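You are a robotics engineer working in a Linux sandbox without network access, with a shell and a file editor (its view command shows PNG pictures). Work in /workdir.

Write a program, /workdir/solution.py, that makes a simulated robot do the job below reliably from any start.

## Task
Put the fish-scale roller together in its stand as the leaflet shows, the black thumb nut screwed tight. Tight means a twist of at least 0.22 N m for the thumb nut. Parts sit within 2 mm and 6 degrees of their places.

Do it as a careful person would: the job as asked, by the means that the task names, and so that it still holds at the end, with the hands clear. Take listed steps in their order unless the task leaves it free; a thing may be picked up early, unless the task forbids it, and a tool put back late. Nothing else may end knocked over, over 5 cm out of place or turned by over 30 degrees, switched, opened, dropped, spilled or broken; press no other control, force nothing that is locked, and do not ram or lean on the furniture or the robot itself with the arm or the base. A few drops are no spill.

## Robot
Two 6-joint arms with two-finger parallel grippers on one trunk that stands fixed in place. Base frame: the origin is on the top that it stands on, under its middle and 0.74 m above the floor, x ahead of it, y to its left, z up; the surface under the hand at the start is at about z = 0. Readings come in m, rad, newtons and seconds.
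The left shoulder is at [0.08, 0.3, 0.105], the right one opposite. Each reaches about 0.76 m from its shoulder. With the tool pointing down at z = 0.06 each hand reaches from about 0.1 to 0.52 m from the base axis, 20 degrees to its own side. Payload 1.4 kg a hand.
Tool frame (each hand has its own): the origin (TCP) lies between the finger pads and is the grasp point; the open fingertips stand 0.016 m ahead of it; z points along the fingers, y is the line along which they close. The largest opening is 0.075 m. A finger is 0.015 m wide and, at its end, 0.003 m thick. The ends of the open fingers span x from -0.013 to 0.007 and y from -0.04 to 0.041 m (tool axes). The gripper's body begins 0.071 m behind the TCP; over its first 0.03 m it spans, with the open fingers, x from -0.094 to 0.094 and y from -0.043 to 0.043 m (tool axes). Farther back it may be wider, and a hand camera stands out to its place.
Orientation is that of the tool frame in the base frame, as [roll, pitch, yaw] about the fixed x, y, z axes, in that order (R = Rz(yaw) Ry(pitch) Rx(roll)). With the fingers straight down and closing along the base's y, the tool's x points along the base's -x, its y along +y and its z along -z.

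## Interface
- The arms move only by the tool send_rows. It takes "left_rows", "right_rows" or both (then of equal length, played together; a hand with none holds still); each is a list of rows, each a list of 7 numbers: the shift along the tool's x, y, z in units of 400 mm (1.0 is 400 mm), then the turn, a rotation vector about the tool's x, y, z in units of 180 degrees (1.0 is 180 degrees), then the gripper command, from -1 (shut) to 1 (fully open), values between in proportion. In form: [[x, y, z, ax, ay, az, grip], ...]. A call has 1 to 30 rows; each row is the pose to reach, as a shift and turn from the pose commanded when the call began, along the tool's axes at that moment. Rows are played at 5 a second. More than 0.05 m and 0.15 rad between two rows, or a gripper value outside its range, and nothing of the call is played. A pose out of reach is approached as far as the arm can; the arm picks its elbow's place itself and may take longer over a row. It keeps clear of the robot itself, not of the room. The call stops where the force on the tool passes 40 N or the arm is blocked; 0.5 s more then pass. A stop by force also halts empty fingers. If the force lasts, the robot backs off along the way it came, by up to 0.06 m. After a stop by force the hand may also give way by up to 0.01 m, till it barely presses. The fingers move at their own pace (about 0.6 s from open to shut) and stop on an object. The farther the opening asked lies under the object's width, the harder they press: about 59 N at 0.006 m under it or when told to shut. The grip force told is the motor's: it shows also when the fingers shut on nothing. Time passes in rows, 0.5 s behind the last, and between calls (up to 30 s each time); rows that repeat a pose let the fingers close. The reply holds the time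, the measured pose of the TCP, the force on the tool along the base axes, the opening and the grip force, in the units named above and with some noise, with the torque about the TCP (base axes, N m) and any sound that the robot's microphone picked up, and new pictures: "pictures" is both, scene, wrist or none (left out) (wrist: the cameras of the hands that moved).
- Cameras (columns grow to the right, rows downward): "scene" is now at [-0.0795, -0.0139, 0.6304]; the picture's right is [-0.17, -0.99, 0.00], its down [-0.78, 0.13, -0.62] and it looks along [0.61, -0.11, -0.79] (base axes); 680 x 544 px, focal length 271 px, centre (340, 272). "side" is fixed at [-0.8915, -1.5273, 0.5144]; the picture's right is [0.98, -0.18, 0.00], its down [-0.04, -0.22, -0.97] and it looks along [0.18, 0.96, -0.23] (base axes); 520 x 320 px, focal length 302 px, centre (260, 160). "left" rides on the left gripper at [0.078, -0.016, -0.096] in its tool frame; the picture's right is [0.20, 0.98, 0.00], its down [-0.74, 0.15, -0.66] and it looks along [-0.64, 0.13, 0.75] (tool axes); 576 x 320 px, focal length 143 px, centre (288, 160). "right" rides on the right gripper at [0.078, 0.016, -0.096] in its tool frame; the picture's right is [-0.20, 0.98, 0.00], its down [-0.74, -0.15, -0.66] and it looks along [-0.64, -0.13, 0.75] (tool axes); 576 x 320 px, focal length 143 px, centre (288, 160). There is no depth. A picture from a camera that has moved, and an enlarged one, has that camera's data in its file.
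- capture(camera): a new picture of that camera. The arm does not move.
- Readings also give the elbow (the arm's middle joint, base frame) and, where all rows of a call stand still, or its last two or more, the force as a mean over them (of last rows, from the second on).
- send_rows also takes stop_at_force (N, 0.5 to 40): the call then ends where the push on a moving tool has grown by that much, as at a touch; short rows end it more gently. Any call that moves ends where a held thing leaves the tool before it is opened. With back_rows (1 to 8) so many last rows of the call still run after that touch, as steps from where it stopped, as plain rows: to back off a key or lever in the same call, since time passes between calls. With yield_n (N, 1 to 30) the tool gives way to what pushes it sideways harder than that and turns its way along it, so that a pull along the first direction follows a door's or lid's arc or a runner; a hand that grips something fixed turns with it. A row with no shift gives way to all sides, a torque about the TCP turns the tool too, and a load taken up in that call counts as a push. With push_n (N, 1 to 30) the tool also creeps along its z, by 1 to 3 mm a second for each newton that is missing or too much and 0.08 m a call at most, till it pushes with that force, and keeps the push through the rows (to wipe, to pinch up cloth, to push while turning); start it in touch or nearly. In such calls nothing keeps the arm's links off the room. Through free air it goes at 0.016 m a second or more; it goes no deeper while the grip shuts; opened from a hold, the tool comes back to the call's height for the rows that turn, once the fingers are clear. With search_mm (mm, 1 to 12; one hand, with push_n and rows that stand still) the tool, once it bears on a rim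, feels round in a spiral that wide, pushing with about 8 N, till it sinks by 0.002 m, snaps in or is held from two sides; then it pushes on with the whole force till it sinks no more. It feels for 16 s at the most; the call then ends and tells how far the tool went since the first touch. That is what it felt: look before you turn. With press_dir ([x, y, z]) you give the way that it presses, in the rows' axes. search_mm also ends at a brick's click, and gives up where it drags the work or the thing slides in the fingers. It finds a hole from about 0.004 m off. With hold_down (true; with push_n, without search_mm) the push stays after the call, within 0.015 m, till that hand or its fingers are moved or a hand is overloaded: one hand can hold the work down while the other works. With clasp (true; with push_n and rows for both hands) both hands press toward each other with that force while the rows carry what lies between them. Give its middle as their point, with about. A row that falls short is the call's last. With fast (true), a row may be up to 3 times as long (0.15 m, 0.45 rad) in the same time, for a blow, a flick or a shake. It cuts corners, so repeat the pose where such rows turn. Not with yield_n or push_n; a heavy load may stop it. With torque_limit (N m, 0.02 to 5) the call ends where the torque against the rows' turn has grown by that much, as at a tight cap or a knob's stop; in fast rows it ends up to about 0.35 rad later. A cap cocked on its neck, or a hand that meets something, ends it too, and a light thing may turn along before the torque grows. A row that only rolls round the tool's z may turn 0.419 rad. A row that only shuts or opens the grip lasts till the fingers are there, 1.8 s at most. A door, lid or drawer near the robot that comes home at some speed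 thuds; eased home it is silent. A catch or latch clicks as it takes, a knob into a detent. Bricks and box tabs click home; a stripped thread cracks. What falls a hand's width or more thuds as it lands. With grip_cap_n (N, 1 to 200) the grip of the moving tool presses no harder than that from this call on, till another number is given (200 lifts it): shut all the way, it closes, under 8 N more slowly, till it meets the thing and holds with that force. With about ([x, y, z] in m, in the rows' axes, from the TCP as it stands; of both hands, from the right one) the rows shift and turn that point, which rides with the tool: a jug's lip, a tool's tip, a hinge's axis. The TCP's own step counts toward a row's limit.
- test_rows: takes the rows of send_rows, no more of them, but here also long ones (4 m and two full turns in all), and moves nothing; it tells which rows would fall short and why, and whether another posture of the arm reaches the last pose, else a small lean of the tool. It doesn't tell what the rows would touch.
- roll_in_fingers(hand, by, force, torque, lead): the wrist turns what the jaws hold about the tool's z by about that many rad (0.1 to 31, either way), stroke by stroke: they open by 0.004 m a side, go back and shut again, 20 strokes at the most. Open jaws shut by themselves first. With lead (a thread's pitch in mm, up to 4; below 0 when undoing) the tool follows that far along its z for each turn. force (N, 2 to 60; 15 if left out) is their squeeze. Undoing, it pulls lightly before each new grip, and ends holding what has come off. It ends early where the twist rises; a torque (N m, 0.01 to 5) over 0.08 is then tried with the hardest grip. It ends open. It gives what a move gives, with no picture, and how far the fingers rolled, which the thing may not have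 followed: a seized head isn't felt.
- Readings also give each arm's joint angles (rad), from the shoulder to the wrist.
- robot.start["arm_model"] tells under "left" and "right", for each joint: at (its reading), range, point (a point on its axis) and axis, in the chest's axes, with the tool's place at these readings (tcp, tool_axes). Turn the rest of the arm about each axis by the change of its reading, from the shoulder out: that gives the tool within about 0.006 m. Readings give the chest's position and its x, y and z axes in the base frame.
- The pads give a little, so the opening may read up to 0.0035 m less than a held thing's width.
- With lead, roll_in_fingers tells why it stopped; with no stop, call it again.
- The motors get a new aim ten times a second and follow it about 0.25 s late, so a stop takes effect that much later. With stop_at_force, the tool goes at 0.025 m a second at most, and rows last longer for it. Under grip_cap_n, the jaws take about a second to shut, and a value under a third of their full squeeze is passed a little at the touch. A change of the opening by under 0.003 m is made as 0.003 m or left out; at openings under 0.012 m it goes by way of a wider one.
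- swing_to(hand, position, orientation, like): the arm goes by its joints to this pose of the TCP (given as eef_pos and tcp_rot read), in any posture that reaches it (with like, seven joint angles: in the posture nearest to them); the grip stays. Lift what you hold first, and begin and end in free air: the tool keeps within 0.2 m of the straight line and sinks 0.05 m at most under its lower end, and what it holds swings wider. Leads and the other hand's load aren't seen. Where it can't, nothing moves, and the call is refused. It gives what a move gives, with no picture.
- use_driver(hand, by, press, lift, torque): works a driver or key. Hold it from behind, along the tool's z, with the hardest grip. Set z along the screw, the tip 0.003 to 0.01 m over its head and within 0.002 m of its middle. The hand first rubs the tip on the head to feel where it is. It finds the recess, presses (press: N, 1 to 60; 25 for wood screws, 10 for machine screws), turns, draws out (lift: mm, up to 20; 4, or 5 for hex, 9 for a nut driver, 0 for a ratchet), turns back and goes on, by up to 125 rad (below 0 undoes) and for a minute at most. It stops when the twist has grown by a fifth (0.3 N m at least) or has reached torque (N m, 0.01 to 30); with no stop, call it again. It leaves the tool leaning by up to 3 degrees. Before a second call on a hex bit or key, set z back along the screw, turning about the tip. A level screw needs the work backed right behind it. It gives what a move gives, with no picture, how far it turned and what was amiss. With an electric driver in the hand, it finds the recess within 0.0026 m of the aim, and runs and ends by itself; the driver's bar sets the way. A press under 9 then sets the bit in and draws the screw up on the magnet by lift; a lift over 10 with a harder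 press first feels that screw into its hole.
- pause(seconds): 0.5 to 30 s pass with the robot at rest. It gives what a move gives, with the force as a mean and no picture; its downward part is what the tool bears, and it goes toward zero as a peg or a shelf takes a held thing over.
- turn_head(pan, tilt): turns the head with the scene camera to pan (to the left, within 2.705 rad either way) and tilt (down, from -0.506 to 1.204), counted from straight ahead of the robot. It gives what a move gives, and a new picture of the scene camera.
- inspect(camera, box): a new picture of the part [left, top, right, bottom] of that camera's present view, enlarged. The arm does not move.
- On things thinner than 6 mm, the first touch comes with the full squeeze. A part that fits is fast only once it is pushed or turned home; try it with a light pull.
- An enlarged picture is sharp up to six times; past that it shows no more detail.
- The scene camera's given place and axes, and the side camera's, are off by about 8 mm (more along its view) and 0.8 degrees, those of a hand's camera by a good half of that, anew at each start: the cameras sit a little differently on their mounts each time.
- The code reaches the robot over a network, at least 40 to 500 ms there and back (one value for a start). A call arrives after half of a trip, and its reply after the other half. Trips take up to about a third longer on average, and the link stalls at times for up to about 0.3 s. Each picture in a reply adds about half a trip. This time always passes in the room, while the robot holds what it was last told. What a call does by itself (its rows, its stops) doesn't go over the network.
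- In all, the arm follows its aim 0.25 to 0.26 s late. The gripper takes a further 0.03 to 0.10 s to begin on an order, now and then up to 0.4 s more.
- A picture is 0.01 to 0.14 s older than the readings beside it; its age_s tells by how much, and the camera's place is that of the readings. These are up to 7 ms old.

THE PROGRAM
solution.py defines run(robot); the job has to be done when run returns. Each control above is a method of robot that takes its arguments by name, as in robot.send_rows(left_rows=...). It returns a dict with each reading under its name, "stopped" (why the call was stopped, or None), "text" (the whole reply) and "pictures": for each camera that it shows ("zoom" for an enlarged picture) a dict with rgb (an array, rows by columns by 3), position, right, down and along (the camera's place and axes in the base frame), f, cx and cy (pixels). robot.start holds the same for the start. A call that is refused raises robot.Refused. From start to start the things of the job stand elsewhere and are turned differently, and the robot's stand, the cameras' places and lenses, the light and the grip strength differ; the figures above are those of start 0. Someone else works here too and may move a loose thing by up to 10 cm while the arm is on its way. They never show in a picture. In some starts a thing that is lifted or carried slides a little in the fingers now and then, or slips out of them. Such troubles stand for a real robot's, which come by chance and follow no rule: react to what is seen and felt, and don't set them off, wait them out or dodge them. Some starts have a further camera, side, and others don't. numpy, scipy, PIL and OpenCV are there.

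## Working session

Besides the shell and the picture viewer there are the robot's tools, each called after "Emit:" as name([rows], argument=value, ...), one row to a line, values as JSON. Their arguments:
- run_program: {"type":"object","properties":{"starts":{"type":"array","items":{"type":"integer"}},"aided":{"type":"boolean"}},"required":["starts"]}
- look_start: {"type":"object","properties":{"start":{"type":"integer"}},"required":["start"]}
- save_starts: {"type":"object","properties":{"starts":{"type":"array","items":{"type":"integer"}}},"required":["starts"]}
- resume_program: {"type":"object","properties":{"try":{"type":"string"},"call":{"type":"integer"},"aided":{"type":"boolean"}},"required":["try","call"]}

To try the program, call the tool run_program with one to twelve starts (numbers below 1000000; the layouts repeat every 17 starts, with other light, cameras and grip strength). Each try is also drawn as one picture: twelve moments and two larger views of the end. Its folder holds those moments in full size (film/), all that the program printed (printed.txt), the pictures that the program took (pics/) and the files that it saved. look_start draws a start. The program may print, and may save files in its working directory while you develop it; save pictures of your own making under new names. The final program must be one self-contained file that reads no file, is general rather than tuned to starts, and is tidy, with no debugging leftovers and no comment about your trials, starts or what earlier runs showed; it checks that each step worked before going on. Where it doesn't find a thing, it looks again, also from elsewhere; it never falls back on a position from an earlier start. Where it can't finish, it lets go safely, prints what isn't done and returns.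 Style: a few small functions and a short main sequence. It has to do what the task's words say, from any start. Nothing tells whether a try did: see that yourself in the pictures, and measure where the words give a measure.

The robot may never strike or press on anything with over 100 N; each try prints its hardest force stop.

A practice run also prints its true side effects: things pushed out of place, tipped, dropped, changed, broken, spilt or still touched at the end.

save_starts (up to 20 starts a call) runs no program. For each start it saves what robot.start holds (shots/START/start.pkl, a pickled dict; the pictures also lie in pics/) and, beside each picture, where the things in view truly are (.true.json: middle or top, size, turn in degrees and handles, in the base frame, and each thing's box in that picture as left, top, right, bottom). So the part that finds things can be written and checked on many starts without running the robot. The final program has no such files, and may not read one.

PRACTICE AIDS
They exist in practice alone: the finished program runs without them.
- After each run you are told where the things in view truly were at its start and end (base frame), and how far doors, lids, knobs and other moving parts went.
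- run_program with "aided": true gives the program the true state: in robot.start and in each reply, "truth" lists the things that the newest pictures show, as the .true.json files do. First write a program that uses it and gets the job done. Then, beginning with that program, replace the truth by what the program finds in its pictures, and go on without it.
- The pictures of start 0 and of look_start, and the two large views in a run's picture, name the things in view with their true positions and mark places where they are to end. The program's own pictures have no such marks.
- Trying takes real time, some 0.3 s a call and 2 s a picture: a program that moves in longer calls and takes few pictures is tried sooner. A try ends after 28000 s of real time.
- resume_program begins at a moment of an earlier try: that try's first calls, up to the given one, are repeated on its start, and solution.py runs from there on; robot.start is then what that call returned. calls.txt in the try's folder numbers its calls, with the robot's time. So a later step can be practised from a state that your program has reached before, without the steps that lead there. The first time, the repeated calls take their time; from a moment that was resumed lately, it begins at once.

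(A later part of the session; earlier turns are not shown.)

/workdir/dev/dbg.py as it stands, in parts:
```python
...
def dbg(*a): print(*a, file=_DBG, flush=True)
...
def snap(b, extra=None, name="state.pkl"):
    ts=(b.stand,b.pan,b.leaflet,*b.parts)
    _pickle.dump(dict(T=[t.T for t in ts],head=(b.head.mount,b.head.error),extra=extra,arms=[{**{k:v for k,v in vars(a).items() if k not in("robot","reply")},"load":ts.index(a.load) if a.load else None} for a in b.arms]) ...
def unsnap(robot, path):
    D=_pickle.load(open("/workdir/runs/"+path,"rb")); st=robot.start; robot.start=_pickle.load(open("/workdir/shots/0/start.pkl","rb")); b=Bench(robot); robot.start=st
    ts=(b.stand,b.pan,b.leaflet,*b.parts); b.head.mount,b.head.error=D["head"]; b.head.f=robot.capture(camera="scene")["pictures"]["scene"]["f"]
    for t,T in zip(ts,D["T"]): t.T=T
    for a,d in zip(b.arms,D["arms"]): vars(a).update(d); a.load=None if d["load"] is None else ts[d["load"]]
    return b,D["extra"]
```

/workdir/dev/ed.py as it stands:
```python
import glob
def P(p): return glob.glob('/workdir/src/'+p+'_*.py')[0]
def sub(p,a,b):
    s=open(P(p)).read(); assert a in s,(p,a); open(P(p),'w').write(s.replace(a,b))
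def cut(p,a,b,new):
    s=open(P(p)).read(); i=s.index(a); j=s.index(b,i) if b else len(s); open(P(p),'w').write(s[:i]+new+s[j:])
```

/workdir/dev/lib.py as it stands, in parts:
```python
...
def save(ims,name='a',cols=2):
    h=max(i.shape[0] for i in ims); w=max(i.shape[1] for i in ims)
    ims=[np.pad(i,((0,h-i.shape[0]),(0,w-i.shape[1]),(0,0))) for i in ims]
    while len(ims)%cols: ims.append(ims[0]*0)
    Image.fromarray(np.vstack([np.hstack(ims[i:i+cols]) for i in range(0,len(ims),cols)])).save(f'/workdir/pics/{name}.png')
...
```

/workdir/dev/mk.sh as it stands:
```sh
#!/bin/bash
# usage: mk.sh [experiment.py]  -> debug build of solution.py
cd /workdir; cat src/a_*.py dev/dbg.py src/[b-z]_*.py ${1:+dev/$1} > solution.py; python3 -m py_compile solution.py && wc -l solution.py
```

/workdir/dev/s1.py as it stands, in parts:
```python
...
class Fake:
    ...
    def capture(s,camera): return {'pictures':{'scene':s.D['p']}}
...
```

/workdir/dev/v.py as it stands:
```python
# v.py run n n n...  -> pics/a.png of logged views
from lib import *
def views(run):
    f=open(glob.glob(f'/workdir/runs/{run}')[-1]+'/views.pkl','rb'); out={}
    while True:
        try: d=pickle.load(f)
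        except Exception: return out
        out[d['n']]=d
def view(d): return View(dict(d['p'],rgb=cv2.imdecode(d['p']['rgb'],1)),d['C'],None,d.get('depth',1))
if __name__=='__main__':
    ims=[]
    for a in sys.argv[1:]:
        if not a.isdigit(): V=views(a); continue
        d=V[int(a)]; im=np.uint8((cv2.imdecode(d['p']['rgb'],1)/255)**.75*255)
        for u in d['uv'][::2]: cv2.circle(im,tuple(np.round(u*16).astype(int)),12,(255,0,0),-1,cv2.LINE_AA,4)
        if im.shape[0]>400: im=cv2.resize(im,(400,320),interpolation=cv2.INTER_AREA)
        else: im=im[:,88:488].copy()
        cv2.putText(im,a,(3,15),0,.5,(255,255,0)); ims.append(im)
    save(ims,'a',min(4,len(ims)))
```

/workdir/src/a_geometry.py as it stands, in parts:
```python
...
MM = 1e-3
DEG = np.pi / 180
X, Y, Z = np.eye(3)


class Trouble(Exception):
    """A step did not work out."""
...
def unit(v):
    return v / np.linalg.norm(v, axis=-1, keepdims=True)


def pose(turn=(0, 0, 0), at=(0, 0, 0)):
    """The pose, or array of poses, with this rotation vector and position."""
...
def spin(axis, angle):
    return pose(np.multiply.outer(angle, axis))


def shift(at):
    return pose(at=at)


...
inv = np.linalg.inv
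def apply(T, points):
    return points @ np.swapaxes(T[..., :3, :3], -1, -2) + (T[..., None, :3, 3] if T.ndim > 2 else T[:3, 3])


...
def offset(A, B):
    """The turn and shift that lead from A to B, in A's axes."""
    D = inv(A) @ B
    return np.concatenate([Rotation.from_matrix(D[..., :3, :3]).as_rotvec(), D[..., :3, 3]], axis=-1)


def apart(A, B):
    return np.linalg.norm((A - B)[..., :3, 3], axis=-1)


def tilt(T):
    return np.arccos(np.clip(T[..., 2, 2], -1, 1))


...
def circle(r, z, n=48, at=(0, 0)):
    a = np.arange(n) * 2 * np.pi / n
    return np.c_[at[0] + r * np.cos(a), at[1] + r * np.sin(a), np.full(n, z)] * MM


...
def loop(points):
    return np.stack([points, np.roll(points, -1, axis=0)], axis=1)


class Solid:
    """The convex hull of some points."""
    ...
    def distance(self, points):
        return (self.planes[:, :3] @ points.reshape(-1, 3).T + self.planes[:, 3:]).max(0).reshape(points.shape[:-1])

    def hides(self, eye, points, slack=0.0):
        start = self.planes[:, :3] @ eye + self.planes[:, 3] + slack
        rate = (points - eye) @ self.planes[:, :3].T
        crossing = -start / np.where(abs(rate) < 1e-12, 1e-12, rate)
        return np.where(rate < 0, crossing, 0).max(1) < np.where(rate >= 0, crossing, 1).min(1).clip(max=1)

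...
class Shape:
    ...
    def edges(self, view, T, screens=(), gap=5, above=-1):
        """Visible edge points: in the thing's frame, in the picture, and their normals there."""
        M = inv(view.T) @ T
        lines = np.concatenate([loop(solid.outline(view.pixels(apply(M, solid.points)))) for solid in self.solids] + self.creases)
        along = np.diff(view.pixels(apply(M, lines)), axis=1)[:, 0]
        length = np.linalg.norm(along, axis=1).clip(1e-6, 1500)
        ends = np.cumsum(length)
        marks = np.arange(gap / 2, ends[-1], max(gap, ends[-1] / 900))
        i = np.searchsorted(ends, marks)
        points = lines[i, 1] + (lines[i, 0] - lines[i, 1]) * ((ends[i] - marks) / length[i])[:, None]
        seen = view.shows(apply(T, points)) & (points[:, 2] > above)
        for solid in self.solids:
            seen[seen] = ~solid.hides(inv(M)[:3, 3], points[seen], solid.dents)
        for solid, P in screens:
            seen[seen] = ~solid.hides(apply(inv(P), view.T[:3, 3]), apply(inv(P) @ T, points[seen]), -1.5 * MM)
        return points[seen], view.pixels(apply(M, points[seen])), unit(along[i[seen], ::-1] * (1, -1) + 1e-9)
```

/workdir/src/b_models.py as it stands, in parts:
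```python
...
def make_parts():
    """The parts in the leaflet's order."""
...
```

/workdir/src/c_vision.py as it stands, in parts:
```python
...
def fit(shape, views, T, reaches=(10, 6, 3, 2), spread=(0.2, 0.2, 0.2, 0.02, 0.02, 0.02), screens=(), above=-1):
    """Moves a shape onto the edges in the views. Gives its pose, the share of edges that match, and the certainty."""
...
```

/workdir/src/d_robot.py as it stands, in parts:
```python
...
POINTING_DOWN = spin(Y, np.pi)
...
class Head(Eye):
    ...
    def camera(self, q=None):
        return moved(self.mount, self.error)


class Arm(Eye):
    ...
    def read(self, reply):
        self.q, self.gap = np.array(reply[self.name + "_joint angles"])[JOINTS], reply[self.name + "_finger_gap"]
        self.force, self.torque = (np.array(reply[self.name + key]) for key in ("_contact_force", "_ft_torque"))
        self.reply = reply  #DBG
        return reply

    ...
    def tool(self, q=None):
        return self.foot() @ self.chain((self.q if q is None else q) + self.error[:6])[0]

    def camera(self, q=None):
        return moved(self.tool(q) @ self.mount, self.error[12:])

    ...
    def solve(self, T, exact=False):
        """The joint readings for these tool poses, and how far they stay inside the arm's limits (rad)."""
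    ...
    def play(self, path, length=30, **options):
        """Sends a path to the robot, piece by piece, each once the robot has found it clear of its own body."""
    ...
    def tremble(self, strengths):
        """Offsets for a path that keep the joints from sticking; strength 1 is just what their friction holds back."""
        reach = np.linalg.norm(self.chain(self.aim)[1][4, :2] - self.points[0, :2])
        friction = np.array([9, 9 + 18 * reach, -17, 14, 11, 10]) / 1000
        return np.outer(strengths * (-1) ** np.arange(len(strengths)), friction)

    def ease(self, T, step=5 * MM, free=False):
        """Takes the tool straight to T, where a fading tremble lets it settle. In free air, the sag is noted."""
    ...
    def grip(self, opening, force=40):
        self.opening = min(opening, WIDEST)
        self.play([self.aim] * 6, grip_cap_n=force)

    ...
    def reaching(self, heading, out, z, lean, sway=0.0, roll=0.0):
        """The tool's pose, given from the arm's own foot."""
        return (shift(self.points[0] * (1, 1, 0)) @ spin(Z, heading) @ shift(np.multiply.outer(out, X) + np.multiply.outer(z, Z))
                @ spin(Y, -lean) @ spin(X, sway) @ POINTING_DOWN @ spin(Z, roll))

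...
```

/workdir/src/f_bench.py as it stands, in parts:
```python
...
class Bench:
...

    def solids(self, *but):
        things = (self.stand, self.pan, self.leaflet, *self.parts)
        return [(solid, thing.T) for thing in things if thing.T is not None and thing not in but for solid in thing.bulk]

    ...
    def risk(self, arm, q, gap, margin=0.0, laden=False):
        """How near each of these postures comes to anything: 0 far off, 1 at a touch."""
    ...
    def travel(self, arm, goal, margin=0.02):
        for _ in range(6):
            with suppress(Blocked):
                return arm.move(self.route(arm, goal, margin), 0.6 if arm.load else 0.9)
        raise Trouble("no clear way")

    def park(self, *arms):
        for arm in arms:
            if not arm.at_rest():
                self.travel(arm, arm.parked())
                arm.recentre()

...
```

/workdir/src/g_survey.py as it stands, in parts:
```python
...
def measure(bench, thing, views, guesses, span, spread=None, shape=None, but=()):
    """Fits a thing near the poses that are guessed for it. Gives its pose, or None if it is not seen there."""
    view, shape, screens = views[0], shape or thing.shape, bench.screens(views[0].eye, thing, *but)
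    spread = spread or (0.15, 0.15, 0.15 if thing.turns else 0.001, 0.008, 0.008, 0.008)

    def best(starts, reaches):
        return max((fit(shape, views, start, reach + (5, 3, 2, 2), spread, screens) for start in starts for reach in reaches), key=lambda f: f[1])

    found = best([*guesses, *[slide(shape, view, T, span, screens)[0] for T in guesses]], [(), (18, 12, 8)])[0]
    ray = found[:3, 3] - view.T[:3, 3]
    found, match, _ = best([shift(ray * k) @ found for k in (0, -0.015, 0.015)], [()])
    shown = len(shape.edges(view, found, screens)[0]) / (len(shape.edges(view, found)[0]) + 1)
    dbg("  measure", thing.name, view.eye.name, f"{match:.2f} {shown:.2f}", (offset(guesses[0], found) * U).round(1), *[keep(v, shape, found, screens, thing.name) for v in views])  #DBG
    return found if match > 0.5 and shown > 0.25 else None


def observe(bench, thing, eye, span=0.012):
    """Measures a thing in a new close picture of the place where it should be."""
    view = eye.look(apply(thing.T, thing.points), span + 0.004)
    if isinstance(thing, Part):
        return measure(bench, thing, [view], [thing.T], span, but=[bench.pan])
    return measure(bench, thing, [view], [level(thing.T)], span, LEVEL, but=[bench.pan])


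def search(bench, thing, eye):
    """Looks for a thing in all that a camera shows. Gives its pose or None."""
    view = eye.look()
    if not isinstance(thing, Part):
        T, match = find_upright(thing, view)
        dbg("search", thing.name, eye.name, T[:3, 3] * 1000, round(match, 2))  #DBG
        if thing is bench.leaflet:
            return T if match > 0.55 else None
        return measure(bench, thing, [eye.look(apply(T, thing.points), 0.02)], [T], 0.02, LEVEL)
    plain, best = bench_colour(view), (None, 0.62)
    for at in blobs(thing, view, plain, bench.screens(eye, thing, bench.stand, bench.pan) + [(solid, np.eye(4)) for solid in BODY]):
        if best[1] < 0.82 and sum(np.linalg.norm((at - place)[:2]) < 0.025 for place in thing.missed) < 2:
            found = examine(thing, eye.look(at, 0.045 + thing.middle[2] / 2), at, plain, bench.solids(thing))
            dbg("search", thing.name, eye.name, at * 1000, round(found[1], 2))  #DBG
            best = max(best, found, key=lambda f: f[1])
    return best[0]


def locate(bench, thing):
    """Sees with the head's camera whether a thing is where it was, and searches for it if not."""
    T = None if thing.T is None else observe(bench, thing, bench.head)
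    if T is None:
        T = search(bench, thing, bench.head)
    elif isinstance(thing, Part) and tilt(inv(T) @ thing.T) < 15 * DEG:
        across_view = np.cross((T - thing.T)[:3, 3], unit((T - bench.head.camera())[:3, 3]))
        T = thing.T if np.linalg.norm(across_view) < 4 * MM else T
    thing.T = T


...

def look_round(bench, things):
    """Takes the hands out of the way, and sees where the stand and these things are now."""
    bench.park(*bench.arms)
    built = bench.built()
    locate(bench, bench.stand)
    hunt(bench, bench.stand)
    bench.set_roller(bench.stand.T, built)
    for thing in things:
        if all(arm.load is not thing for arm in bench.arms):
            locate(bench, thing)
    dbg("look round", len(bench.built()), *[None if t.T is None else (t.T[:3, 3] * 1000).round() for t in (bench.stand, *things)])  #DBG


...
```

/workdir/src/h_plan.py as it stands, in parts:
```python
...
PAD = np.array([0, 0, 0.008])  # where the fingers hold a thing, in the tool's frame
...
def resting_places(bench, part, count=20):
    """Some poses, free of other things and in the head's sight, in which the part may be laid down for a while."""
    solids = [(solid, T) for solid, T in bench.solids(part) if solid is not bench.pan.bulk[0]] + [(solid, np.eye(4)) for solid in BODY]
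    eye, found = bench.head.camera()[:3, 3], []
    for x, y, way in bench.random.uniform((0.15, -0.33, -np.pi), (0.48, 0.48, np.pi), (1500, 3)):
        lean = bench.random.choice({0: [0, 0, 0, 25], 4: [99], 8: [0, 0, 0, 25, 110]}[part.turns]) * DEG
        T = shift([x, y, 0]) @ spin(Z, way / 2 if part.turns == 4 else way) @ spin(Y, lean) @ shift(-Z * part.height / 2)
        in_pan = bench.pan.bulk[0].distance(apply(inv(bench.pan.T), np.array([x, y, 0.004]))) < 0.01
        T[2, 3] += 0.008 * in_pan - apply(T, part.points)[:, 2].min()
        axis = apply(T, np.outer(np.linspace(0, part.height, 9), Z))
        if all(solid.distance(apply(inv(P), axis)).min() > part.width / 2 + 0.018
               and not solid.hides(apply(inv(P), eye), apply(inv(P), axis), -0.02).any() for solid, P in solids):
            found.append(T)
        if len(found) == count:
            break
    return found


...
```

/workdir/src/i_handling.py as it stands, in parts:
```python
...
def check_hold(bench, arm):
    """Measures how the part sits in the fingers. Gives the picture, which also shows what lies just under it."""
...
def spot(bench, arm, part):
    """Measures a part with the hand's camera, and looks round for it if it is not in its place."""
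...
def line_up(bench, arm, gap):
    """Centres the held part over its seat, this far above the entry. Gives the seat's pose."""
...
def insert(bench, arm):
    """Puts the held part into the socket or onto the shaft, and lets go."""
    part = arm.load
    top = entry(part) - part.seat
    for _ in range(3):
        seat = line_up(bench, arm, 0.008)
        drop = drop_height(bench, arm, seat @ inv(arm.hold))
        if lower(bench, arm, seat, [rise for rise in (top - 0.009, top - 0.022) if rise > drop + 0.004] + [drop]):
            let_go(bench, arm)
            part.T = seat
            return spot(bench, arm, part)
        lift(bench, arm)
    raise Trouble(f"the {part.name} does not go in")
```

View /workdir/pics/a.png

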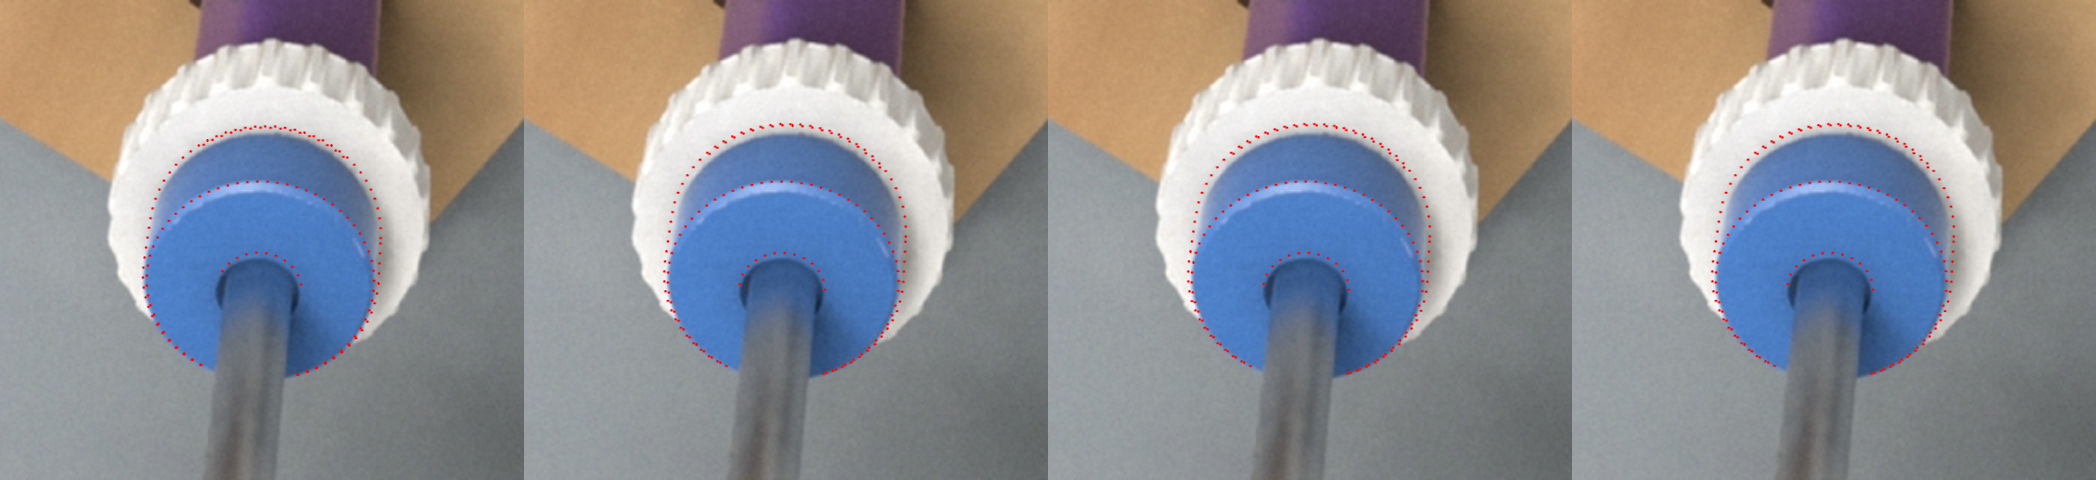

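```bash
cd /workdir/dev; python3 - <<'EOF'
from ed import *
sub('a','''        for solid in self.solids:
            seen[seen] = ~solid.hides(inv(M)''','''        foot = min((apply(T, solid.points)[:, 2].min() for solid in self.solids), default=-1)
        seen &= (apply(T, points)[:, 2] > foot + 1.5 * MM) | (np.arange(len(points)) % THIN == 0)  # shadows blur the foot
        for solid in self.solids:
            seen[seen] = ~solid.hides(inv(M)''')
sub('a','X, Y, Z = np.eye(3)\n','X, Y, Z = np.eye(3)\nTHIN = 4\n')
EOF
cat > n8.py <<'EOF'
from v import *
import lib,re
parts={p.name:p for p in make_parts()}
R={}
for r in('024_start12','024_start10','024_start3','024_start4'):
    V=views(r); L=open(f'/workdir/runs/{r}/dbg.txt').read()
    for n,d in V.items():
        if d['name'] not in parts or d['name'] in('handle','thumb nut') or n>175: continue
        o=np.array(re.search(r'\[([^\]]*)\] #%d '%n,L)[1].split(),float)/U; G=d['T']@inv(pose(o[:3],o[3:]))
        held=d['eye']!='scene' and d['gap']<parts[d['name']].width; kind='held' if held else ('head' if d['eye']=='scene' else 'wrist')+(' seat' if G[2,3]>.08 else ' loose')
        if kind in('held','head loose') and n%3: continue
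        v=view(d); sc=[(Solid(q),P) for q,P in d['screens'] if np.linalg.norm(apply(P,q)-G[:3,3],axis=1).min()<.1]; row=[]
        for lib.THIN in(1,4,1000):
            T,m,_=fit(parts[d['name']].shape,[v],d['T'],(8,5,3,2,2),(.15,.15,.001,.008,.008,.008),sc); row+=[m,apart(G,T)*1000,tilt(inv(G)@T)/DEG]
        R.setdefault(kind,[]).append(row)
for k,r in R.items(): print(k,len(r)); print(np.percentile(r,[0,10,50,90,100],axis=0))
EOF
python3 n8.py
```

```text
head loose 30
[[0.64 0.1  0.07 0.61 0.11 0.05 0.59 0.04 0.06]
 [0.68 0.23 0.09 0.64 0.18 0.09 0.63 0.16 0.11]
 [0.85 1.27 0.23 0.84 1.13 0.23 0.84 1.31 0.25]
 [0.91 4.26 4.32 0.89 3.98 4.14 0.88 4.13 3.79]
 [0.91 5.79 5.95 0.93 5.93 4.63 0.92 8.08 4.45]]
wrist loose 61
[[0.08 0.15 0.   0.07 0.13 0.01 0.04 0.14 0.01]
 [0.75 0.54 0.09 0.67 0.57 0.08 0.7  0.6  0.08]
 [0.91 1.23 0.28 0.9  1.28 0.41 0.91 1.32 0.35]
 [0.97 4.88 3.65 0.97 4.85 3.58 0.97 5.01 3.39]
 [0.99 7.7  6.73 0.99 7.4  6.48 0.99 8.19 4.69]]
held 51
[[0.84 0.   0.   0.81 0.   0.   0.78 0.1  0.01]
 [0.91 0.01 0.01 0.88 0.05 0.01 0.88 0.18 0.06]
 [0.93 0.16 0.1  0.92 0.21 0.11 0.94 0.82 0.16]
 [0.97 0.69 0.33 0.96 0.6  0.36 0.97 1.52 0.42]
 [0.98 4.69 2.56 0.98 4.87 2.64 0.98 5.31 2.81]]
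wrist seat 17
[[0.47 0.29 0.34 0.62 0.32 0.28 0.68 0.32 0.24]
 [0.7  0.39 0.45 0.66 0.45 0.42 0.69 0.65 0.41]
 [0.81 1.14 1.91 0.79 1.22 1.81 0.75 1.29 1.82]
 [0.85 2.7  3.02 0.86 3.65 3.   0.86 3.62 2.95]
 [0.88 5.53 3.16 0.88 5.46 3.12 0.87 5.46 3.12]]
head seat 25
[[ 0.65  0.37  0.2   0.64  0.26  0.14  0.6   0.31  0.15]
 [ 0.69  0.69  0.21  0.69  0.59  0.21  0.67  0.65  0.2 ]
 [ 0.82  1.3   0.35  0.79  1.21  0.36  0.79  1.57  0.35]
 [ 0.84  2.06  3.33  0.85  1.98  3.3   0.87  2.4   3.09]
 [ 0.86  5.02  4.75  0.91 20.03  3.9   0.91 20.01  3.75]]
```

```bash
cd /workdir/dev; python3 - <<'EOF'
from ed import *
cut('a','        foot = min(','        for solid in self.solids:\n            seen[seen]','')
sub('a','THIN = 4\n','')
s=open('n8.py').read()
s=s.replace("for lib.THIN in(1,4,1000):","for dz,dr,ri in((0,.6,6.1),(.2,.6,6.1),(.2,.6,5.6)):\n            p=parts[d['name']]; rr=p.bands[0,0]*500; h=p.height*1000; p.shape.creases=[loop(circle(q,z)) for z in(h-dz,dz) for q in(rr-dr,ri)]")
open('n8.py','w').write(s)
EOF
python3 n8.py
```

```text
head loose 30
[[0.64 0.1  0.07 0.61 0.13 0.09 0.65 0.11 0.06]
 [0.68 0.23 0.09 0.67 0.28 0.13 0.74 0.29 0.09]
 [0.85 1.27 0.23 0.83 1.45 0.32 0.86 1.27 0.4 ]
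 [0.91 4.26 4.32 0.88 4.1  4.24 0.89 3.85 4.2 ]
 [0.91 5.79 5.95 0.91 5.53 5.75 0.91 5.74 6.08]]
wrist loose 61
[[0.08 0.15 0.   0.07 0.51 0.06 0.07 0.26 0.03]
 [0.75 0.54 0.09 0.72 0.8  0.13 0.73 0.71 0.13]
 [0.91 1.23 0.28 0.82 1.44 0.59 0.79 1.49 0.59]
 [0.97 4.88 3.65 0.91 4.96 3.52 0.9  4.84 3.12]
 [0.99 7.7  6.73 0.97 7.65 6.82 0.97 7.66 6.72]]
held 51
[[0.84 0.   0.   0.73 0.1  0.04 0.74 0.04 0.08]
 [0.91 0.01 0.01 0.85 0.34 0.18 0.82 0.17 0.2 ]
 [0.93 0.16 0.1  0.92 1.19 0.36 0.9  0.99 0.37]
 [0.97 0.69 0.33 0.96 1.8  0.6  0.95 1.57 0.71]
 [0.98 4.69 2.56 0.98 4.24 2.22 0.96 4.32 2.46]]
wrist seat 17
[[0.47 0.29 0.34 0.51 0.4  0.52 0.56 0.42 0.49]
 [0.7  0.39 0.45 0.66 0.49 0.67 0.65 0.47 0.58]
 [0.81 1.14 1.91 0.74 1.21 2.08 0.76 1.21 2.07]
 [0.85 2.7  3.02 0.82 2.91 2.89 0.81 3.57 2.9 ]
 [0.88 5.53 3.16 0.85 5.88 3.27 0.86 5.95 3.04]]
head seat 25
[[ 0.65  0.37  0.2   0.62  0.27  0.14  0.57  0.3   0.14]
 [ 0.69  0.69  0.21  0.65  0.79  0.26  0.68  0.69  0.26]
 [ 0.82  1.3   0.35  0.8   1.24  0.37  0.79  1.21  0.37]
 [ 0.84  2.06  3.33  0.82  2.33  2.72  0.82  2.33  3.02]
 [ 0.86  5.02  4.75  0.84  5.08  5.    0.84 20.4   4.83]]
```

```bash
cd /workdir/dev; grep -A3 calibrated ../runs/024_start4/dbg.txt; grep "look round\|plan" ../runs/024_start4/dbg.txt | cut -c1-200 | sed -n '2,18p'; cat p1.py
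```

```text
calibrated 49.533784460556085 14 [218.37 151.18   0.  ] 
[ -6.75   9.63  -5.1   -1.34   3.2  -11.38] 
[  4.35 -10.17  -2.78  38.03  28.3  -18.15  18.59  -1.31  -0.03   4.54  -0.76  -4.24  -2.46   0.84   4.79  -3.7   -1.98 -10.7 ] 
[  4.78   4.08  14.73  23.11  -5.08  16.71 -11.49 -17.75   0.03   8.31  -1.86  -2.89   0.92   5.05   5.55  -0.36   0.75  -0.34]
look round 0 [218. 151.  -0.] [629. 147.  -1.] [342. -81.  -2.] [461.  19.  10.]
look round 0 [218. 151.  -0.] [342. -80.  -2.] [461.  19.  10.] [ 364. -124.   16.] [296. -21.  18.] [232. -99.  13.] [ 162. -117.    4.] [363. -19.  15.] [ 204. -224.  -15.]
plan handle left 0.61 pick 0.28 band 0 lean 60 open 0.056 tilt 1 
look round 1 [218. 151.  -0.] [342. -80.  -2.] [218. 151.  12.] [ 364. -124.   16.] [296. -21.  18.] [232. -99.  13.] [ 162. -117.    4.] [363. -19.  15.] [ 204. -224.  -15.]
plan lower stitch disc right 0.90 pick 0.38 band 0 lean 45 open 0.072 tilt 0 
look round 2 [219. 151.  -0.] [342. -80.  -2.] [219. 151.  96.] [296. -21.  18.] [232. -99.  13.] [ 162. -117.    4.] [363. -19.  15.] [ 204. -224.  -15.]
plan narrow spacer right 1.00 pick 0.22 band 0 lean 35 open 0.058 tilt 4 
look round 3 [218. 151.  -0.] [342. -80.  -2.] [218. 151. 104.] [232. -99.  13.] [ 162. -117.    4.] [363. -19.  15.] [ 204. -224.  -15.]
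plan scale drum right 0.42 pick 0.20 band 0 lean 40 open 0.069 tilt 14 
look round 4 [218. 151.  -0.] [342. -80.  -2.] [219. 151. 114.] [ 162. -117.    4.] [363. -19.  15.] [ 204. -224.  -15.]
plan wide spacer left 0.93 pick 0.66 band 1 lean 20 open 0.058 tilt 4 
plan wide spacer left 0.88 pick 0.61 band 1 lean 20 open 0.058 tilt 1 
look round 5 [218. 151.  -0.] [342. -80.  -2.] [218. 151. 140.] [363. -19.  15.] [ 204. -224.  -15.]
plan upper stitch disc left 0.48 pick 0.37 band 0 lean 20 open 0.072 tilt 0 
look round 6 [218. 151.  -0.] [342. -80.  -2.] [218. 151. 156.] [ 204. -224.  -15.]
plan thumb nut left inf pick inf band 0 lean -150 open 0.058 tilt 6 
look round 6 [218. 151.  -0.] [342. -80.  -2.] [219. 151. 156.] [ 204. -224.  -15.]
from s1 import *
lib.load_src('h'); from lib import *
def layout(s):
    b=fake(s); L=pickle.load(open(f'/workdir/dev/lay{s}.pkl','rb')); used=[]
    for t,T in zip((b.stand,b.pan,b.leaflet,*b.parts),L):
        tt=[x for x in things(s) if x['name']==tname(t.name) and x not in used][0]; used.append(tt)
        if tt['tilt']==0 or T is None: T=tpose(tt,tt['foot_top_z'][0])
        else: T[:3,3]+=tt['centre']-apply(T,Z*t.height/2)
        t.T=T
    return b
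if __name__=='__main__':
  for s in map(int,sys.argv[1:]):
    b=layout(s); out=f'{s:2}'; t0=time.time()
    for p in b.parts:
        for k in range(4):
            M=[]; lib.dbg=lambda *a:M.append(a[-2].split())
            try: rest=plan(b,p)[3]
            except Trouble: out+=' | **inf'; break
            m=M[0]; out+=f' {">" if k else "|"} {m[0][0]} {m[1][:-1]}/{m[3][:-1]} b{m[5]} l{m[7]}'
            if rest is None: break
            p.T=rest
        p.T=b.stand.T@shift(Z*p.seat)
    print(out.replace(' b0',''),f't{time.time()-t0:.0f}',flush=True)
```

```bash
cd /workdir/dev; python3 - <<'EOF'
from ed import *
cut('g','def locate(','def look_round(','''def locate(bench, thing, eye):
    """Sees whether a thing is where it was, and searches for it if not."""
    T = None if thing.T is None else observe(bench, thing, eye)
    if T is not None and isinstance(thing, Part):
        across_view = np.cross(apply(T - thing.T, thing.middle), unit((T - eye.camera())[:3, 3]))
        T = thing.T if np.linalg.norm(across_view) < 4.5 * MM and tilt(inv(T) @ thing.T) < 15 * DEG else None
    thing.T = search(bench, thing, eye) if T is None else T


def hunt(bench, thing):
    """Looks for a thing that the head has not found, with the hands' cameras from several places."""
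    if any(arm.load is thing for arm in bench.arms):
        return
    for arm in bench.arms:
        for heading, out in ((-1.5, 0.2), (-1.2, 0.35), (-0.6, 0.2), (-0.5, 0.4), (0.1, 0.2), (0.2, 0.35), (0.8, 0.2)):
            q = arm.solve(arm.reaching(arm.side * heading, out, 0.25, out + 0.3))[0]
            if thing.T is None and bench.risk(arm, q[None], arm.gap, 0.02) < 0.3:
                with suppress(Trouble):
                    bench.travel(arm, q)
                    thing.T = search(bench, thing, arm)
        bench.park(arm)
    if thing.T is None:
        raise Trouble(f"the {thing.name} is nowhere to be seen")


''')
sub('g','locate(bench, bench.stand)','locate(bench, bench.stand, bench.head)')
sub('g','            locate(bench, thing)\n','            locate(bench, thing, bench.head)\n')
sub('i','return spot(bench, arm, part)','return locate(bench, part, arm)')
sub('g','match > 0.5 and','match > 0.42 and')
sub('g','''    return best[0]
''','''    return None if best[0] is None else grounded(bench, thing, best[0], eye)
''')
sub('g','''def search(''','''def grounded(bench, part, T, eye):
    """The pose, moved along the line of sight till the part is no lower than what lies under it."""
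    ray, sunk = (T - eye.camera())[:3, 3], bench.floor(T, -0.015) - apply(T, part.points)[:, 2].min()
    return shift(ray / ray[2] * max(sunk, 0)) @ T


def search(''')
sub('f','''    def solids(self, *but):''','''    def floor(self, T, margin):
        """The height of the bench under a pose, or of the pan if that comes within the margin."""
        in_pan = self.pan.T is not None and (abs((inv(self.pan.T) @ T)[:2, 3]) < self.pan.bulk[0].points[:, :2].max(0) + margin).all()
        return 8 * MM * in_pan

    def solids(self, *but):''')
sub('h','''        in_pan = bench.pan.bulk[0].distance(apply(inv(bench.pan.T), np.array([x, y, 0.004]))) < 0.01
        T[2, 3] += 0.008 * in_pan - apply''','''        T[2, 3] += bench.floor(T, 0.01) - apply''')
EOF
cat >> dbg.py <<'EOF'
def truth(robot, *names):
    r=robot.capture(camera="scene")
    return " ".join(f"{t['name'][-5:]} {(np.array(t['centre'])*1000).round().astype(int)} y{t['yaw']:.0f} t{t['tilt']}" for t in r.get("truth",[]) if any(n in t["name"] for n in names or ("nut","stand")))
EOF
cat > e11.py <<'EOF'
def st(arm,tag): dbg(tag,'lag',((arm.aim-arm.q)*1000).round(),'F',arm.force,'M',arm.torque,'gap',arm.gap,arm.reply[arm.name+'_grasp_force'],'z',(apply(arm.tool(),PAD)*1000).round(1),re.findall(r'(?:sound|heard)[^\n]*',arm.reply['text']),truth(arm.robot))
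def run(robot):
    b,seat=unsnap(robot,'024_start12/state.pkl'); arm=b.arms[0]; nut=arm.load
    seat=line_up(b,arm,.008); st(arm,'lined')
    dbg('hold',offset(np.eye(4),inv(arm.hold))*U, tilt(arm.hold)/DEG, arm.q/DEG)
    for rise in (.014,.011,.008,.005,.002):
        arm.ease(seat@shift(Z*rise)@inv(arm.hold),.0025); check_hold(b,arm); dbg(offset(seat,arm.tool()@arm.hold)*U); st(arm,f'rise {rise}')
    snap(b,seat)
EOF
./mk.sh e11.py
```

```text
1300 solution.py
```

Emit:
resume_program(try="024_start12", call=526, aided=true)

```text
start 12: the program ran to its end; ended at 868 s after 28 calls; force stops 0; side effects: roller knob is still touched; picture: runs/025_start12/film.png
truly, at the start (base frame, m): roller stand middle [0.236, 0.151, 0.023], turned 143.0 degrees; roller handle middle [0.474, -0.135, 0.09], turned -168.0 degrees; stitch disc middle [0.387, -0.118, 0.022], turned -77.0 degrees; narrow spacer middle [0.3, -0.03, 0.023], turned -77.0 degrees; scale drum middle [0.194, -0.16, 0.021], turned 172.0 degrees; wide spacer middle [0.299, -0.171, 0.016], turned 10.0 degrees; stitch disc middle [0.364, -0.016, 0.022], turned -77.0 degrees; thumb nut middle [0.116, -0.077, 0.01], turned -142.0 degrees; leaflet middle [0.561, 0.307, 0.133], turned -78.0 degrees; roller pan middle [0.358, -0.079, 0.016], turned -77.0 degrees; sprinkles jar middle [0.375, -0.567, 0.035], turned -82.0 degrees
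truly, at the end (base frame, m): roller stand middle [0.236, 0.151, 0.023], turned 143.0 degrees; roller handle middle [0.236, 0.151, 0.094], turned 143.0 degrees; stitch disc middle [0.236, 0.15, 0.161], turned -82.0 degrees; scale drum middle [0.237, 0.151, 0.128], turned -106.0 degrees; stitch disc middle [0.236, 0.15, 0.101], turned 5.0 degrees; thumb nut middle [0.238, 0.147, 0.186], turned -9.0 degrees; sprinkles jar middle [0.375, -0.567, 0.035], turned -82.0 degrees; roller pan middle [0.358, -0.079, 0.016], turned -78.0 degrees; leaflet middle [0.561, 0.307, 0.133], turned -78.0 degrees
```

```bash
cd /workdir/runs; ls | tail -1; cat 025*/dbg.txt | cut -c1-220; tail -1 025*/calls.txt
```

```text
025_start12
  measure thumb nut left 0.97 0.96 [ 2.6  7.7 -2.1  3.4 -1.8  2.2] #1 t536
  measure stand left 0.68 0.85 [ 0.   0.  -0.2  0.  -0.1 -0.2] #2 t538 #3 t538
  line up [ 2.89  8.   -0.    4.8  -2.22  7.05] [-1.9  2.2 -4.4]
   ease [-1. -4.  2. -3.  1. -0.] [ 0.5 -0.5  0.8] [ 0.4  0.6 -1. ]
  measure thumb nut left 0.96 0.95 [ 0.1 -0.   0.   0.1 -0.   0.1] #4 t543
  measure stand left 0.61 0.81 [-0.5  0.1  0.  -1.3 -1.3  1.7] #5 t544 #6 t544
  line up [-0.27 -0.4   0.   -1.14 -0.24 -0.81] [ 0.4  0.6 -1. ]
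lined lag [-1. -4.  2. -3.  1. -0.] F [ 0.4  0.6 -1. ] M [-0.01 -0.04 -0.01] gap 0.0333 36.4 z [230.8 149.1 195.9] [] stand [236 151  23] y143 t0 b nut [238 149 192] y-8 t0
hold [-163.07   57.95   18.09   -2.73    0.98   19.56] 166.64247504072276 [40.39 -8.88 92.88 80.27 85.49 -9.28]
   ease [ 1.  1. -3.  0.  2.  3.] [ 0.   0.2 -0.1] [-0.3 -0.8 -0.3]
  measure thumb nut left 0.97 0.95 [ 0.  -0.   0.2  0.  -0.   0. ] #7 t550
[ 0.13  0.05  0.08  0.02 -0.23 13.93]
rise 0.014 lag [ 1.  1. -3.  0.  2.  3.] F [-0.3 -0.8 -0.3] M [ 0.04 -0.04  0.04] gap 0.0333 36.4 z [229.7 149.3 190.6] [] stand [236 151  23] y143 t0 b nut [237 149 187] y-9 t1
   ease [-2.  4.  2.  1.  1. -0.] [ 0.1 -0.5  2. ] [-0.8  1.  -0.7]
  measure thumb nut left 0.96 0.95 [-0.1 -0.2 -0.   0.1 -0.   0. ] #8 t567
[ 0.28  0.34 -0.1  -0.32  0.56 13.  ]
rise 0.011 lag [-2.  4.  2.  1.  1. -0.] F [-0.8  1.  -0.7] M [-0.06  0.01 -0.04] gap 0.0333 35.7 z [229.9 148.5 189.7] [] stand [236 151  23] y143 t0 b nut [237 148 186] y-9 t1
   ease [-5. 10.  9.  2. -2. -1.] [ 0.6 -1.3  4.9] [ 0.  -0.3  3.6]
  measure thumb nut left 0.93 0.95 [-0. -0. -0. -0. -0. -0.] #9 t591
[ 0.58  1.22 -0.24 -1.28  1.41 12.86]
rise 0.008 lag [-5. 10.  9.  2. -2. -1.] F [ 0.  -0.3  3.6] M [ 0.02  0.04 -0.01] gap 0.0333 36.1 z [230.5 147.6 189.7] [] stand [236 151  23] y143 t0 b nut [238 148 186] y-9 t2
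   ease [-1. 15. 15.  1.  2.  0.] [ 1.  -1.3  7.7] [0.  0.8 5.6]
  measure thumb nut left 0.96 0.95 [-0.1 -0.1 -0.1  0.  -0.  -0. ] #10 t616
[ 1.03  1.54 -0.17 -1.89  1.49 12.57]
rise 0.005 lag [-1. 15. 15.  1.  2.  0.] F [0.  0.8 5.6] M [ 0.03  0.04 -0.06] gap 0.0333 36.0 z [231.  147.5 189.4] [] stand [236 151  23] y143 t0 b nut [238 148 186] y-9 t3
   ease [-1. 21. 21.  1.  1. -4.] [ 1.2 -1.5 10.3] [-1.   0.8  5.6]
  measure thumb nut left 0.97 0.95 [-0.8 -1.3 -1.1  0.2 -0.1  0. ] #11 t641
[ 0.66  0.89 -0.99 -2.1   1.72 12.22]
rise 0.002 lag [-1. 21. 21.  1.  1. -4.] F [-1.   0.8  5.6] M [0.09 0.06 0.01] gap 0.0333 35.6 z [231.3 147.2 189.1] [] stand [236 151  23] y143 t0 b nut [238 147 186] y-9 t2
554 867.3 s capture
```

```bash
cd /workdir/dev; cat > n9.py <<'EOF'
from v import *
V=views('025*12'); ims=[]
for n in (2,5):
    d=V[n]; im=cv2.resize(cv2.imdecode(d['p']['rgb'],1),None,fx=3,fy=3,interpolation=cv2.INTER_CUBIC)
    for u in d['uv']: cv2.circle(im,tuple(np.round(((u+.5)*3-.5)*16).astype(int)),20,(255,0,0),-1,cv2.LINE_AA,4)
    ims.append(im[:,540:1200])
save(ims,'a',2)
EOF
python3 n9.py
```

```text
(no output)
```

View /workdir/pics/a.png

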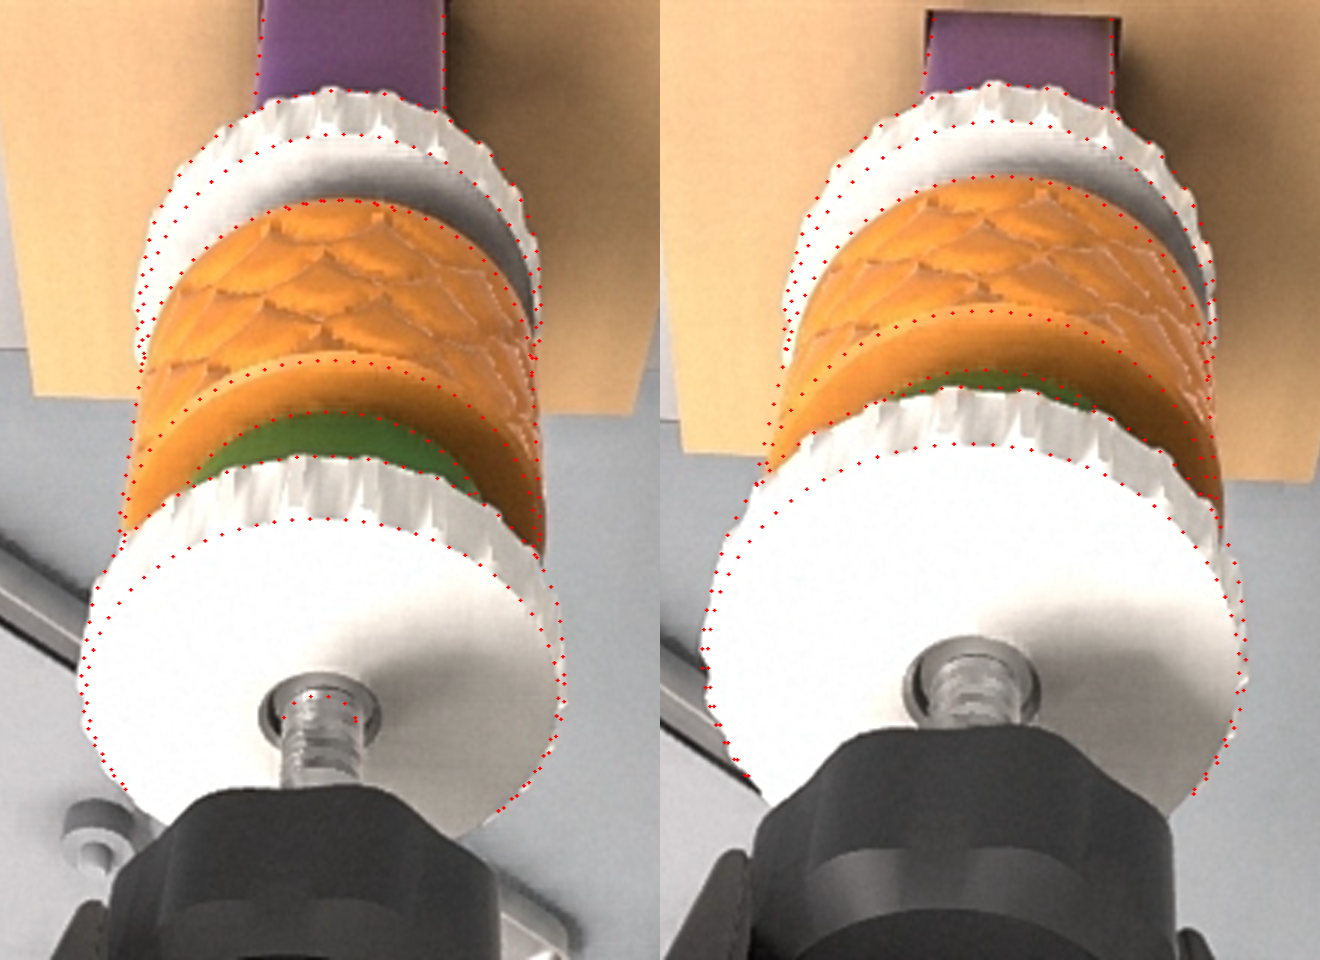

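```bash
cd /workdir/dev; python3 - <<'EOF'
s=open('dbg.py').read()
s=s[:s.index('def truth')]+'''def truth(arm, *names):
    r=arm.robot.capture(camera=arm.name)
    return " ".join(f"{t['name'][-5:]} {(np.array(t['centre'])*1000).round().astype(int)} y{t['yaw']:.0f} t{t['tilt']}" for t in r.get("truth",[]) if any(n in t["name"] for n in names or ("nut","stand")))
def st(arm,tag,tr=True): dbg(tag,'lag',((arm.aim-arm.q)*1000).round(),'F',arm.force,'M',arm.torque,'g',arm.reply[arm.name+'_grasp_force'],'pad',(apply(arm.tool(),PAD)*1000).round(1),arm.reply.get('sound',''),truth(arm) if tr else '')
'''
open('dbg.py','w').write(s)
EOF
cat > e11.py <<'EOF'
def run(robot):
    b,seat=unsnap(robot,'025_start12/state.pkl'); arm=b.arms[0]; nut=arm.load
    out=unit((seat[:3,3]-arm.points[0])*(1,1,0))
    arm.ease(seat@shift(Z*.016)@inv(arm.hold),free=True); check_hold(b,arm)
    for r in (-4,-3,-1,-2):
        S=shift(out*r*MM)@seat
        arm.ease(S@shift(Z*.015)@inv(arm.hold),.0025,free=True)
        arm.ease(S@shift(Z*.007)@inv(arm.hold),.0025); T=arm.tool()@arm.hold; d=(T-seat)[:3,3]*1000
        st(arm,f'r {r} got {d@out:.1f} {np.cross(out,d)[2]:.1f} {d[2]:.1f}')
    dbg(arm.reply['text'])
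    snap(b,S)
EOF
./mk.sh e11.py
```

```text
1304 solution.py
```

Emit:
resume_program(try="025_start12", call=554, aided=true)

```text
start 12: the program ran to its end; ended at 913 s after 24 calls; force stops 0; side effects: roller knob is still touched; picture: runs/026_start12/film.png
truly, at the start (base frame, m): roller stand middle [0.236, 0.151, 0.023], turned 143.0 degrees; roller handle middle [0.474, -0.135, 0.09], turned -168.0 degrees; stitch disc middle [0.387, -0.118, 0.022], turned -77.0 degrees; narrow spacer middle [0.3, -0.03, 0.023], turned -77.0 degrees; scale drum middle [0.194, -0.16, 0.021], turned 172.0 degrees; wide spacer middle [0.299, -0.171, 0.016], turned 10.0 degrees; stitch disc middle [0.364, -0.016, 0.022], turned -77.0 degrees; thumb nut middle [0.116, -0.077, 0.01], turned -142.0 degrees; leaflet middle [0.561, 0.307, 0.133], turned -78.0 degrees; roller pan middle [0.358, -0.079, 0.016], turned -77.0 degrees; sprinkles jar middle [0.375, -0.567, 0.035], turned -82.0 degrees
truly, at the end (base frame, m): roller stand middle [0.236, 0.151, 0.023], turned 143.0 degrees; roller handle middle [0.236, 0.151, 0.094], turned 142.0 degrees; stitch disc middle [0.235, 0.151, 0.161], turned -83.0 degrees; scale drum middle [0.235, 0.151, 0.128], turned -107.0 degrees; wide spacer middle [0.235, 0.151, 0.149], turned 27.0 degrees; stitch disc middle [0.236, 0.151, 0.101], turned 4.0 degrees; thumb nut middle [0.235, 0.151, 0.182], turned -9.0 degrees; sprinkles jar middle [0.375, -0.567, 0.035], turned -82.0 degrees; roller pan middle [0.358, -0.079, 0.016], turned -78.0 degrees; leaflet middle [0.561, 0.307, 0.133], turned -78.0 degrees
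```

```bash
cd /workdir/runs; grep -v ease 026*/dbg.txt | cut -c1-220; tail -1 026*/calls.txt
```

```text
  measure thumb nut left 0.94 0.96 [-0.1  0.   0.3 -0.  -0.   0. ] #1 t103
r -4 got -2.7 0.3 8.9 lag [ 1.  4.  1.  4.  0. -3.] F [-0.4 -0.2  1.2] M [-0.03 -0.02  0.  ] g 35.2 pad [227.9 151.1 185.7]  stand [236 151  23] y143 t0 b nut [235 151 182] y-9 t1
r -3 got -3.0 0.4 9.0 lag [ 1.  1.  2. -0. -0. -0.] F [-1.4 -0.5 -1.3] M [0.03 0.   0.06] g 35.3 pad [227.8 151.4 185.9]  stand [236 151  23] y143 t0 b nut [235 151 182] y-9 t1
r -1 got -2.1 -0.2 8.9 lag [-2.  1. -1. -3. -3. -5.] F [-0.4  0.8  1.1] M [0.05 0.04 0.03] g 35.5 pad [228.1 150.3 185.7]  stand [236 151  23] y143 t0 b nut [235 150 182] y-9 t0
r -2 got -2.6 1.0 8.8 lag [ 3.  3. -4.  1. -1.  6.] F [-1.3 -0.2 -0.2] M [-0.03  0.01 -0.05] g 35.1 pad [228.4 151.5 185.7]  stand [236 151  23] y143 t0 b nut [235 151 182] y-9 t0
t: 912.8
left_eef_pos: [0.2358, 0.1427, 0.1985]
left_tcp_rot: [-3.119, 0.335, 2.276]
left_contact_force: [-1.3, -0.2, -0.2]
left_ft_torque: [-0.03, 0.01, -0.05]
left_finger_gap: 0.033
left_grasp_force: 35.1
left_joint angles: [0.705, -0.229, 0.0, 1.726, 1.318, 1.496, -0.152]
left_elbow: [0.0299, 0.3258, 0.362]
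right_eef_pos: [0.1725, -0.4994, 0.2322]
right_tcp_rot: [-3.13, 0.485, 2.109]
right_contact_force: [1.6, -0.9, 1.7]
right_ft_torque: [-0.06, -0.03, 0.04]
right_finger_gap: 0.0529
right_grasp_force: 0.0
right_joint angles: [-1.052, -0.349, 0.0, 1.7, 1.306, 1.573, -0.017]
right_elbow: [0.0251, -0.239, 0.353]
left joints allow a turn about the tool's z of: [1.92, -2.443]
chest position: [-0.0001, 0.0, 0.105]
chest axes: [[1.0, 0.0, 0.0], [0.0, 1.0, 0.0], [0.0, 0.0, 1.0]]
head pan, tilt: [0.049, 0.995]
578 913.0 s capture
```

```bash
cd /workdir/dev; cat > e11.py <<'EOF'
def wrench(arm,at,lean,angles,h=.011):
    heading=np.arctan2(*(at-arm.points[0])[1::-1])
    return shift(at)@spin(Z,heading+angles)@shift(Z*h)@spin(Y,-lean)@POINTING_DOWN@shift(-PAD)
def run(robot):
    b,seat=unsnap(robot,'026_start12/state.pkl'); arm=b.arms[0]; nut=arm.load
    T=arm.tool()@arm.hold; at=T[:3,3].copy(); A=np.radians(np.arange(-110,111,10))
    for lean in (0,5,10,15,20): dbg(lean,arm.solve(wrench(arm,at,lean*DEG,A))[1][::2])
    arm.grip(0,10); st(arm,'weak')
    here=arm.tool(arm.aim-arm.sag)
    for a0 in (0,30,60):
        an=-np.radians(np.linspace(a0,a0+30,9)[1:]); an=np.r_[an,[an[-1]]*4]
        path,room=arm.solve(shift(at)@spin(Z,an)@shift(-at)@here,exact=True); dbg(room.min())
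        arm.play(path+arm.sag+arm.tremble(np.r_[[1.0]*9,.8,.6,0])); st(arm,f'turn {a0+30}')
    nut.T,arm.load=arm.tool()@arm.hold,None
    arm.grip(.046); st(arm,'open')
    snap(b,at)
EOF
./mk.sh e11.py
```

```text
1309 solution.py
```

Emit:
resume_program(try="026_start12", call=578, aided=true)

```text
start 12: the program crashed; ended at 924 s after 11 calls; force stops 0; side effects: roller knob is still touched; picture: runs/027_start12/film.png
truly, at the start (base frame, m): roller stand middle [0.236, 0.151, 0.023], turned 143.0 degrees; roller handle middle [0.474, -0.135, 0.09], turned -168.0 degrees; stitch disc middle [0.387, -0.118, 0.022], turned -77.0 degrees; narrow spacer middle [0.3, -0.03, 0.023], turned -77.0 degrees; scale drum middle [0.194, -0.16, 0.021], turned 172.0 degrees; wide spacer middle [0.299, -0.171, 0.016], turned 10.0 degrees; stitch disc middle [0.364, -0.016, 0.022], turned -77.0 degrees; thumb nut middle [0.116, -0.077, 0.01], turned -142.0 degrees; leaflet middle [0.561, 0.307, 0.133], turned -78.0 degrees; roller pan middle [0.358, -0.079, 0.016], turned -77.0 degrees; sprinkles jar middle [0.375, -0.567, 0.035], turned -82.0 degrees
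truly, at the end (base frame, m): roller stand middle [0.236, 0.151, 0.023], turned 143.0 degrees; roller handle middle [0.236, 0.151, 0.094], turned 139.0 degrees; stitch disc middle [0.235, 0.151, 0.161], turned -85.0 degrees; scale drum middle [0.235, 0.151, 0.128], turned -109.0 degrees; wide spacer middle [0.235, 0.151, 0.149], turned 25.0 degrees; stitch disc middle [0.236, 0.151, 0.101], turned 2.0 degrees; thumb nut middle [0.235, 0.151, 0.182], turned -69.0 degrees; sprinkles jar middle [0.375, -0.567, 0.035], turned -82.0 degrees; roller pan middle [0.358, -0.079, 0.016], turned -78.0 degrees; leaflet middle [0.561, 0.307, 0.133], turned -78.0 degrees
Traceback (most recent call last):
  File "solution.py", line 1306, in run
    arm.play(path+arm.sag+arm.tremble(np.r_[[1.0]*9,.8,.6,0])); st(arm,f'turn {a0+30}')
    ~~~~~~~~^^^^^^^^^^^^^^^^^^^^^^^^^^^^^^^^^^^^^^^^^^^^^^^^^^
  File "solution.py", line 535, in play
    raise Blocked("the arm cannot go that way")
<run_path>.Blocked: the arm cannot go that way
```

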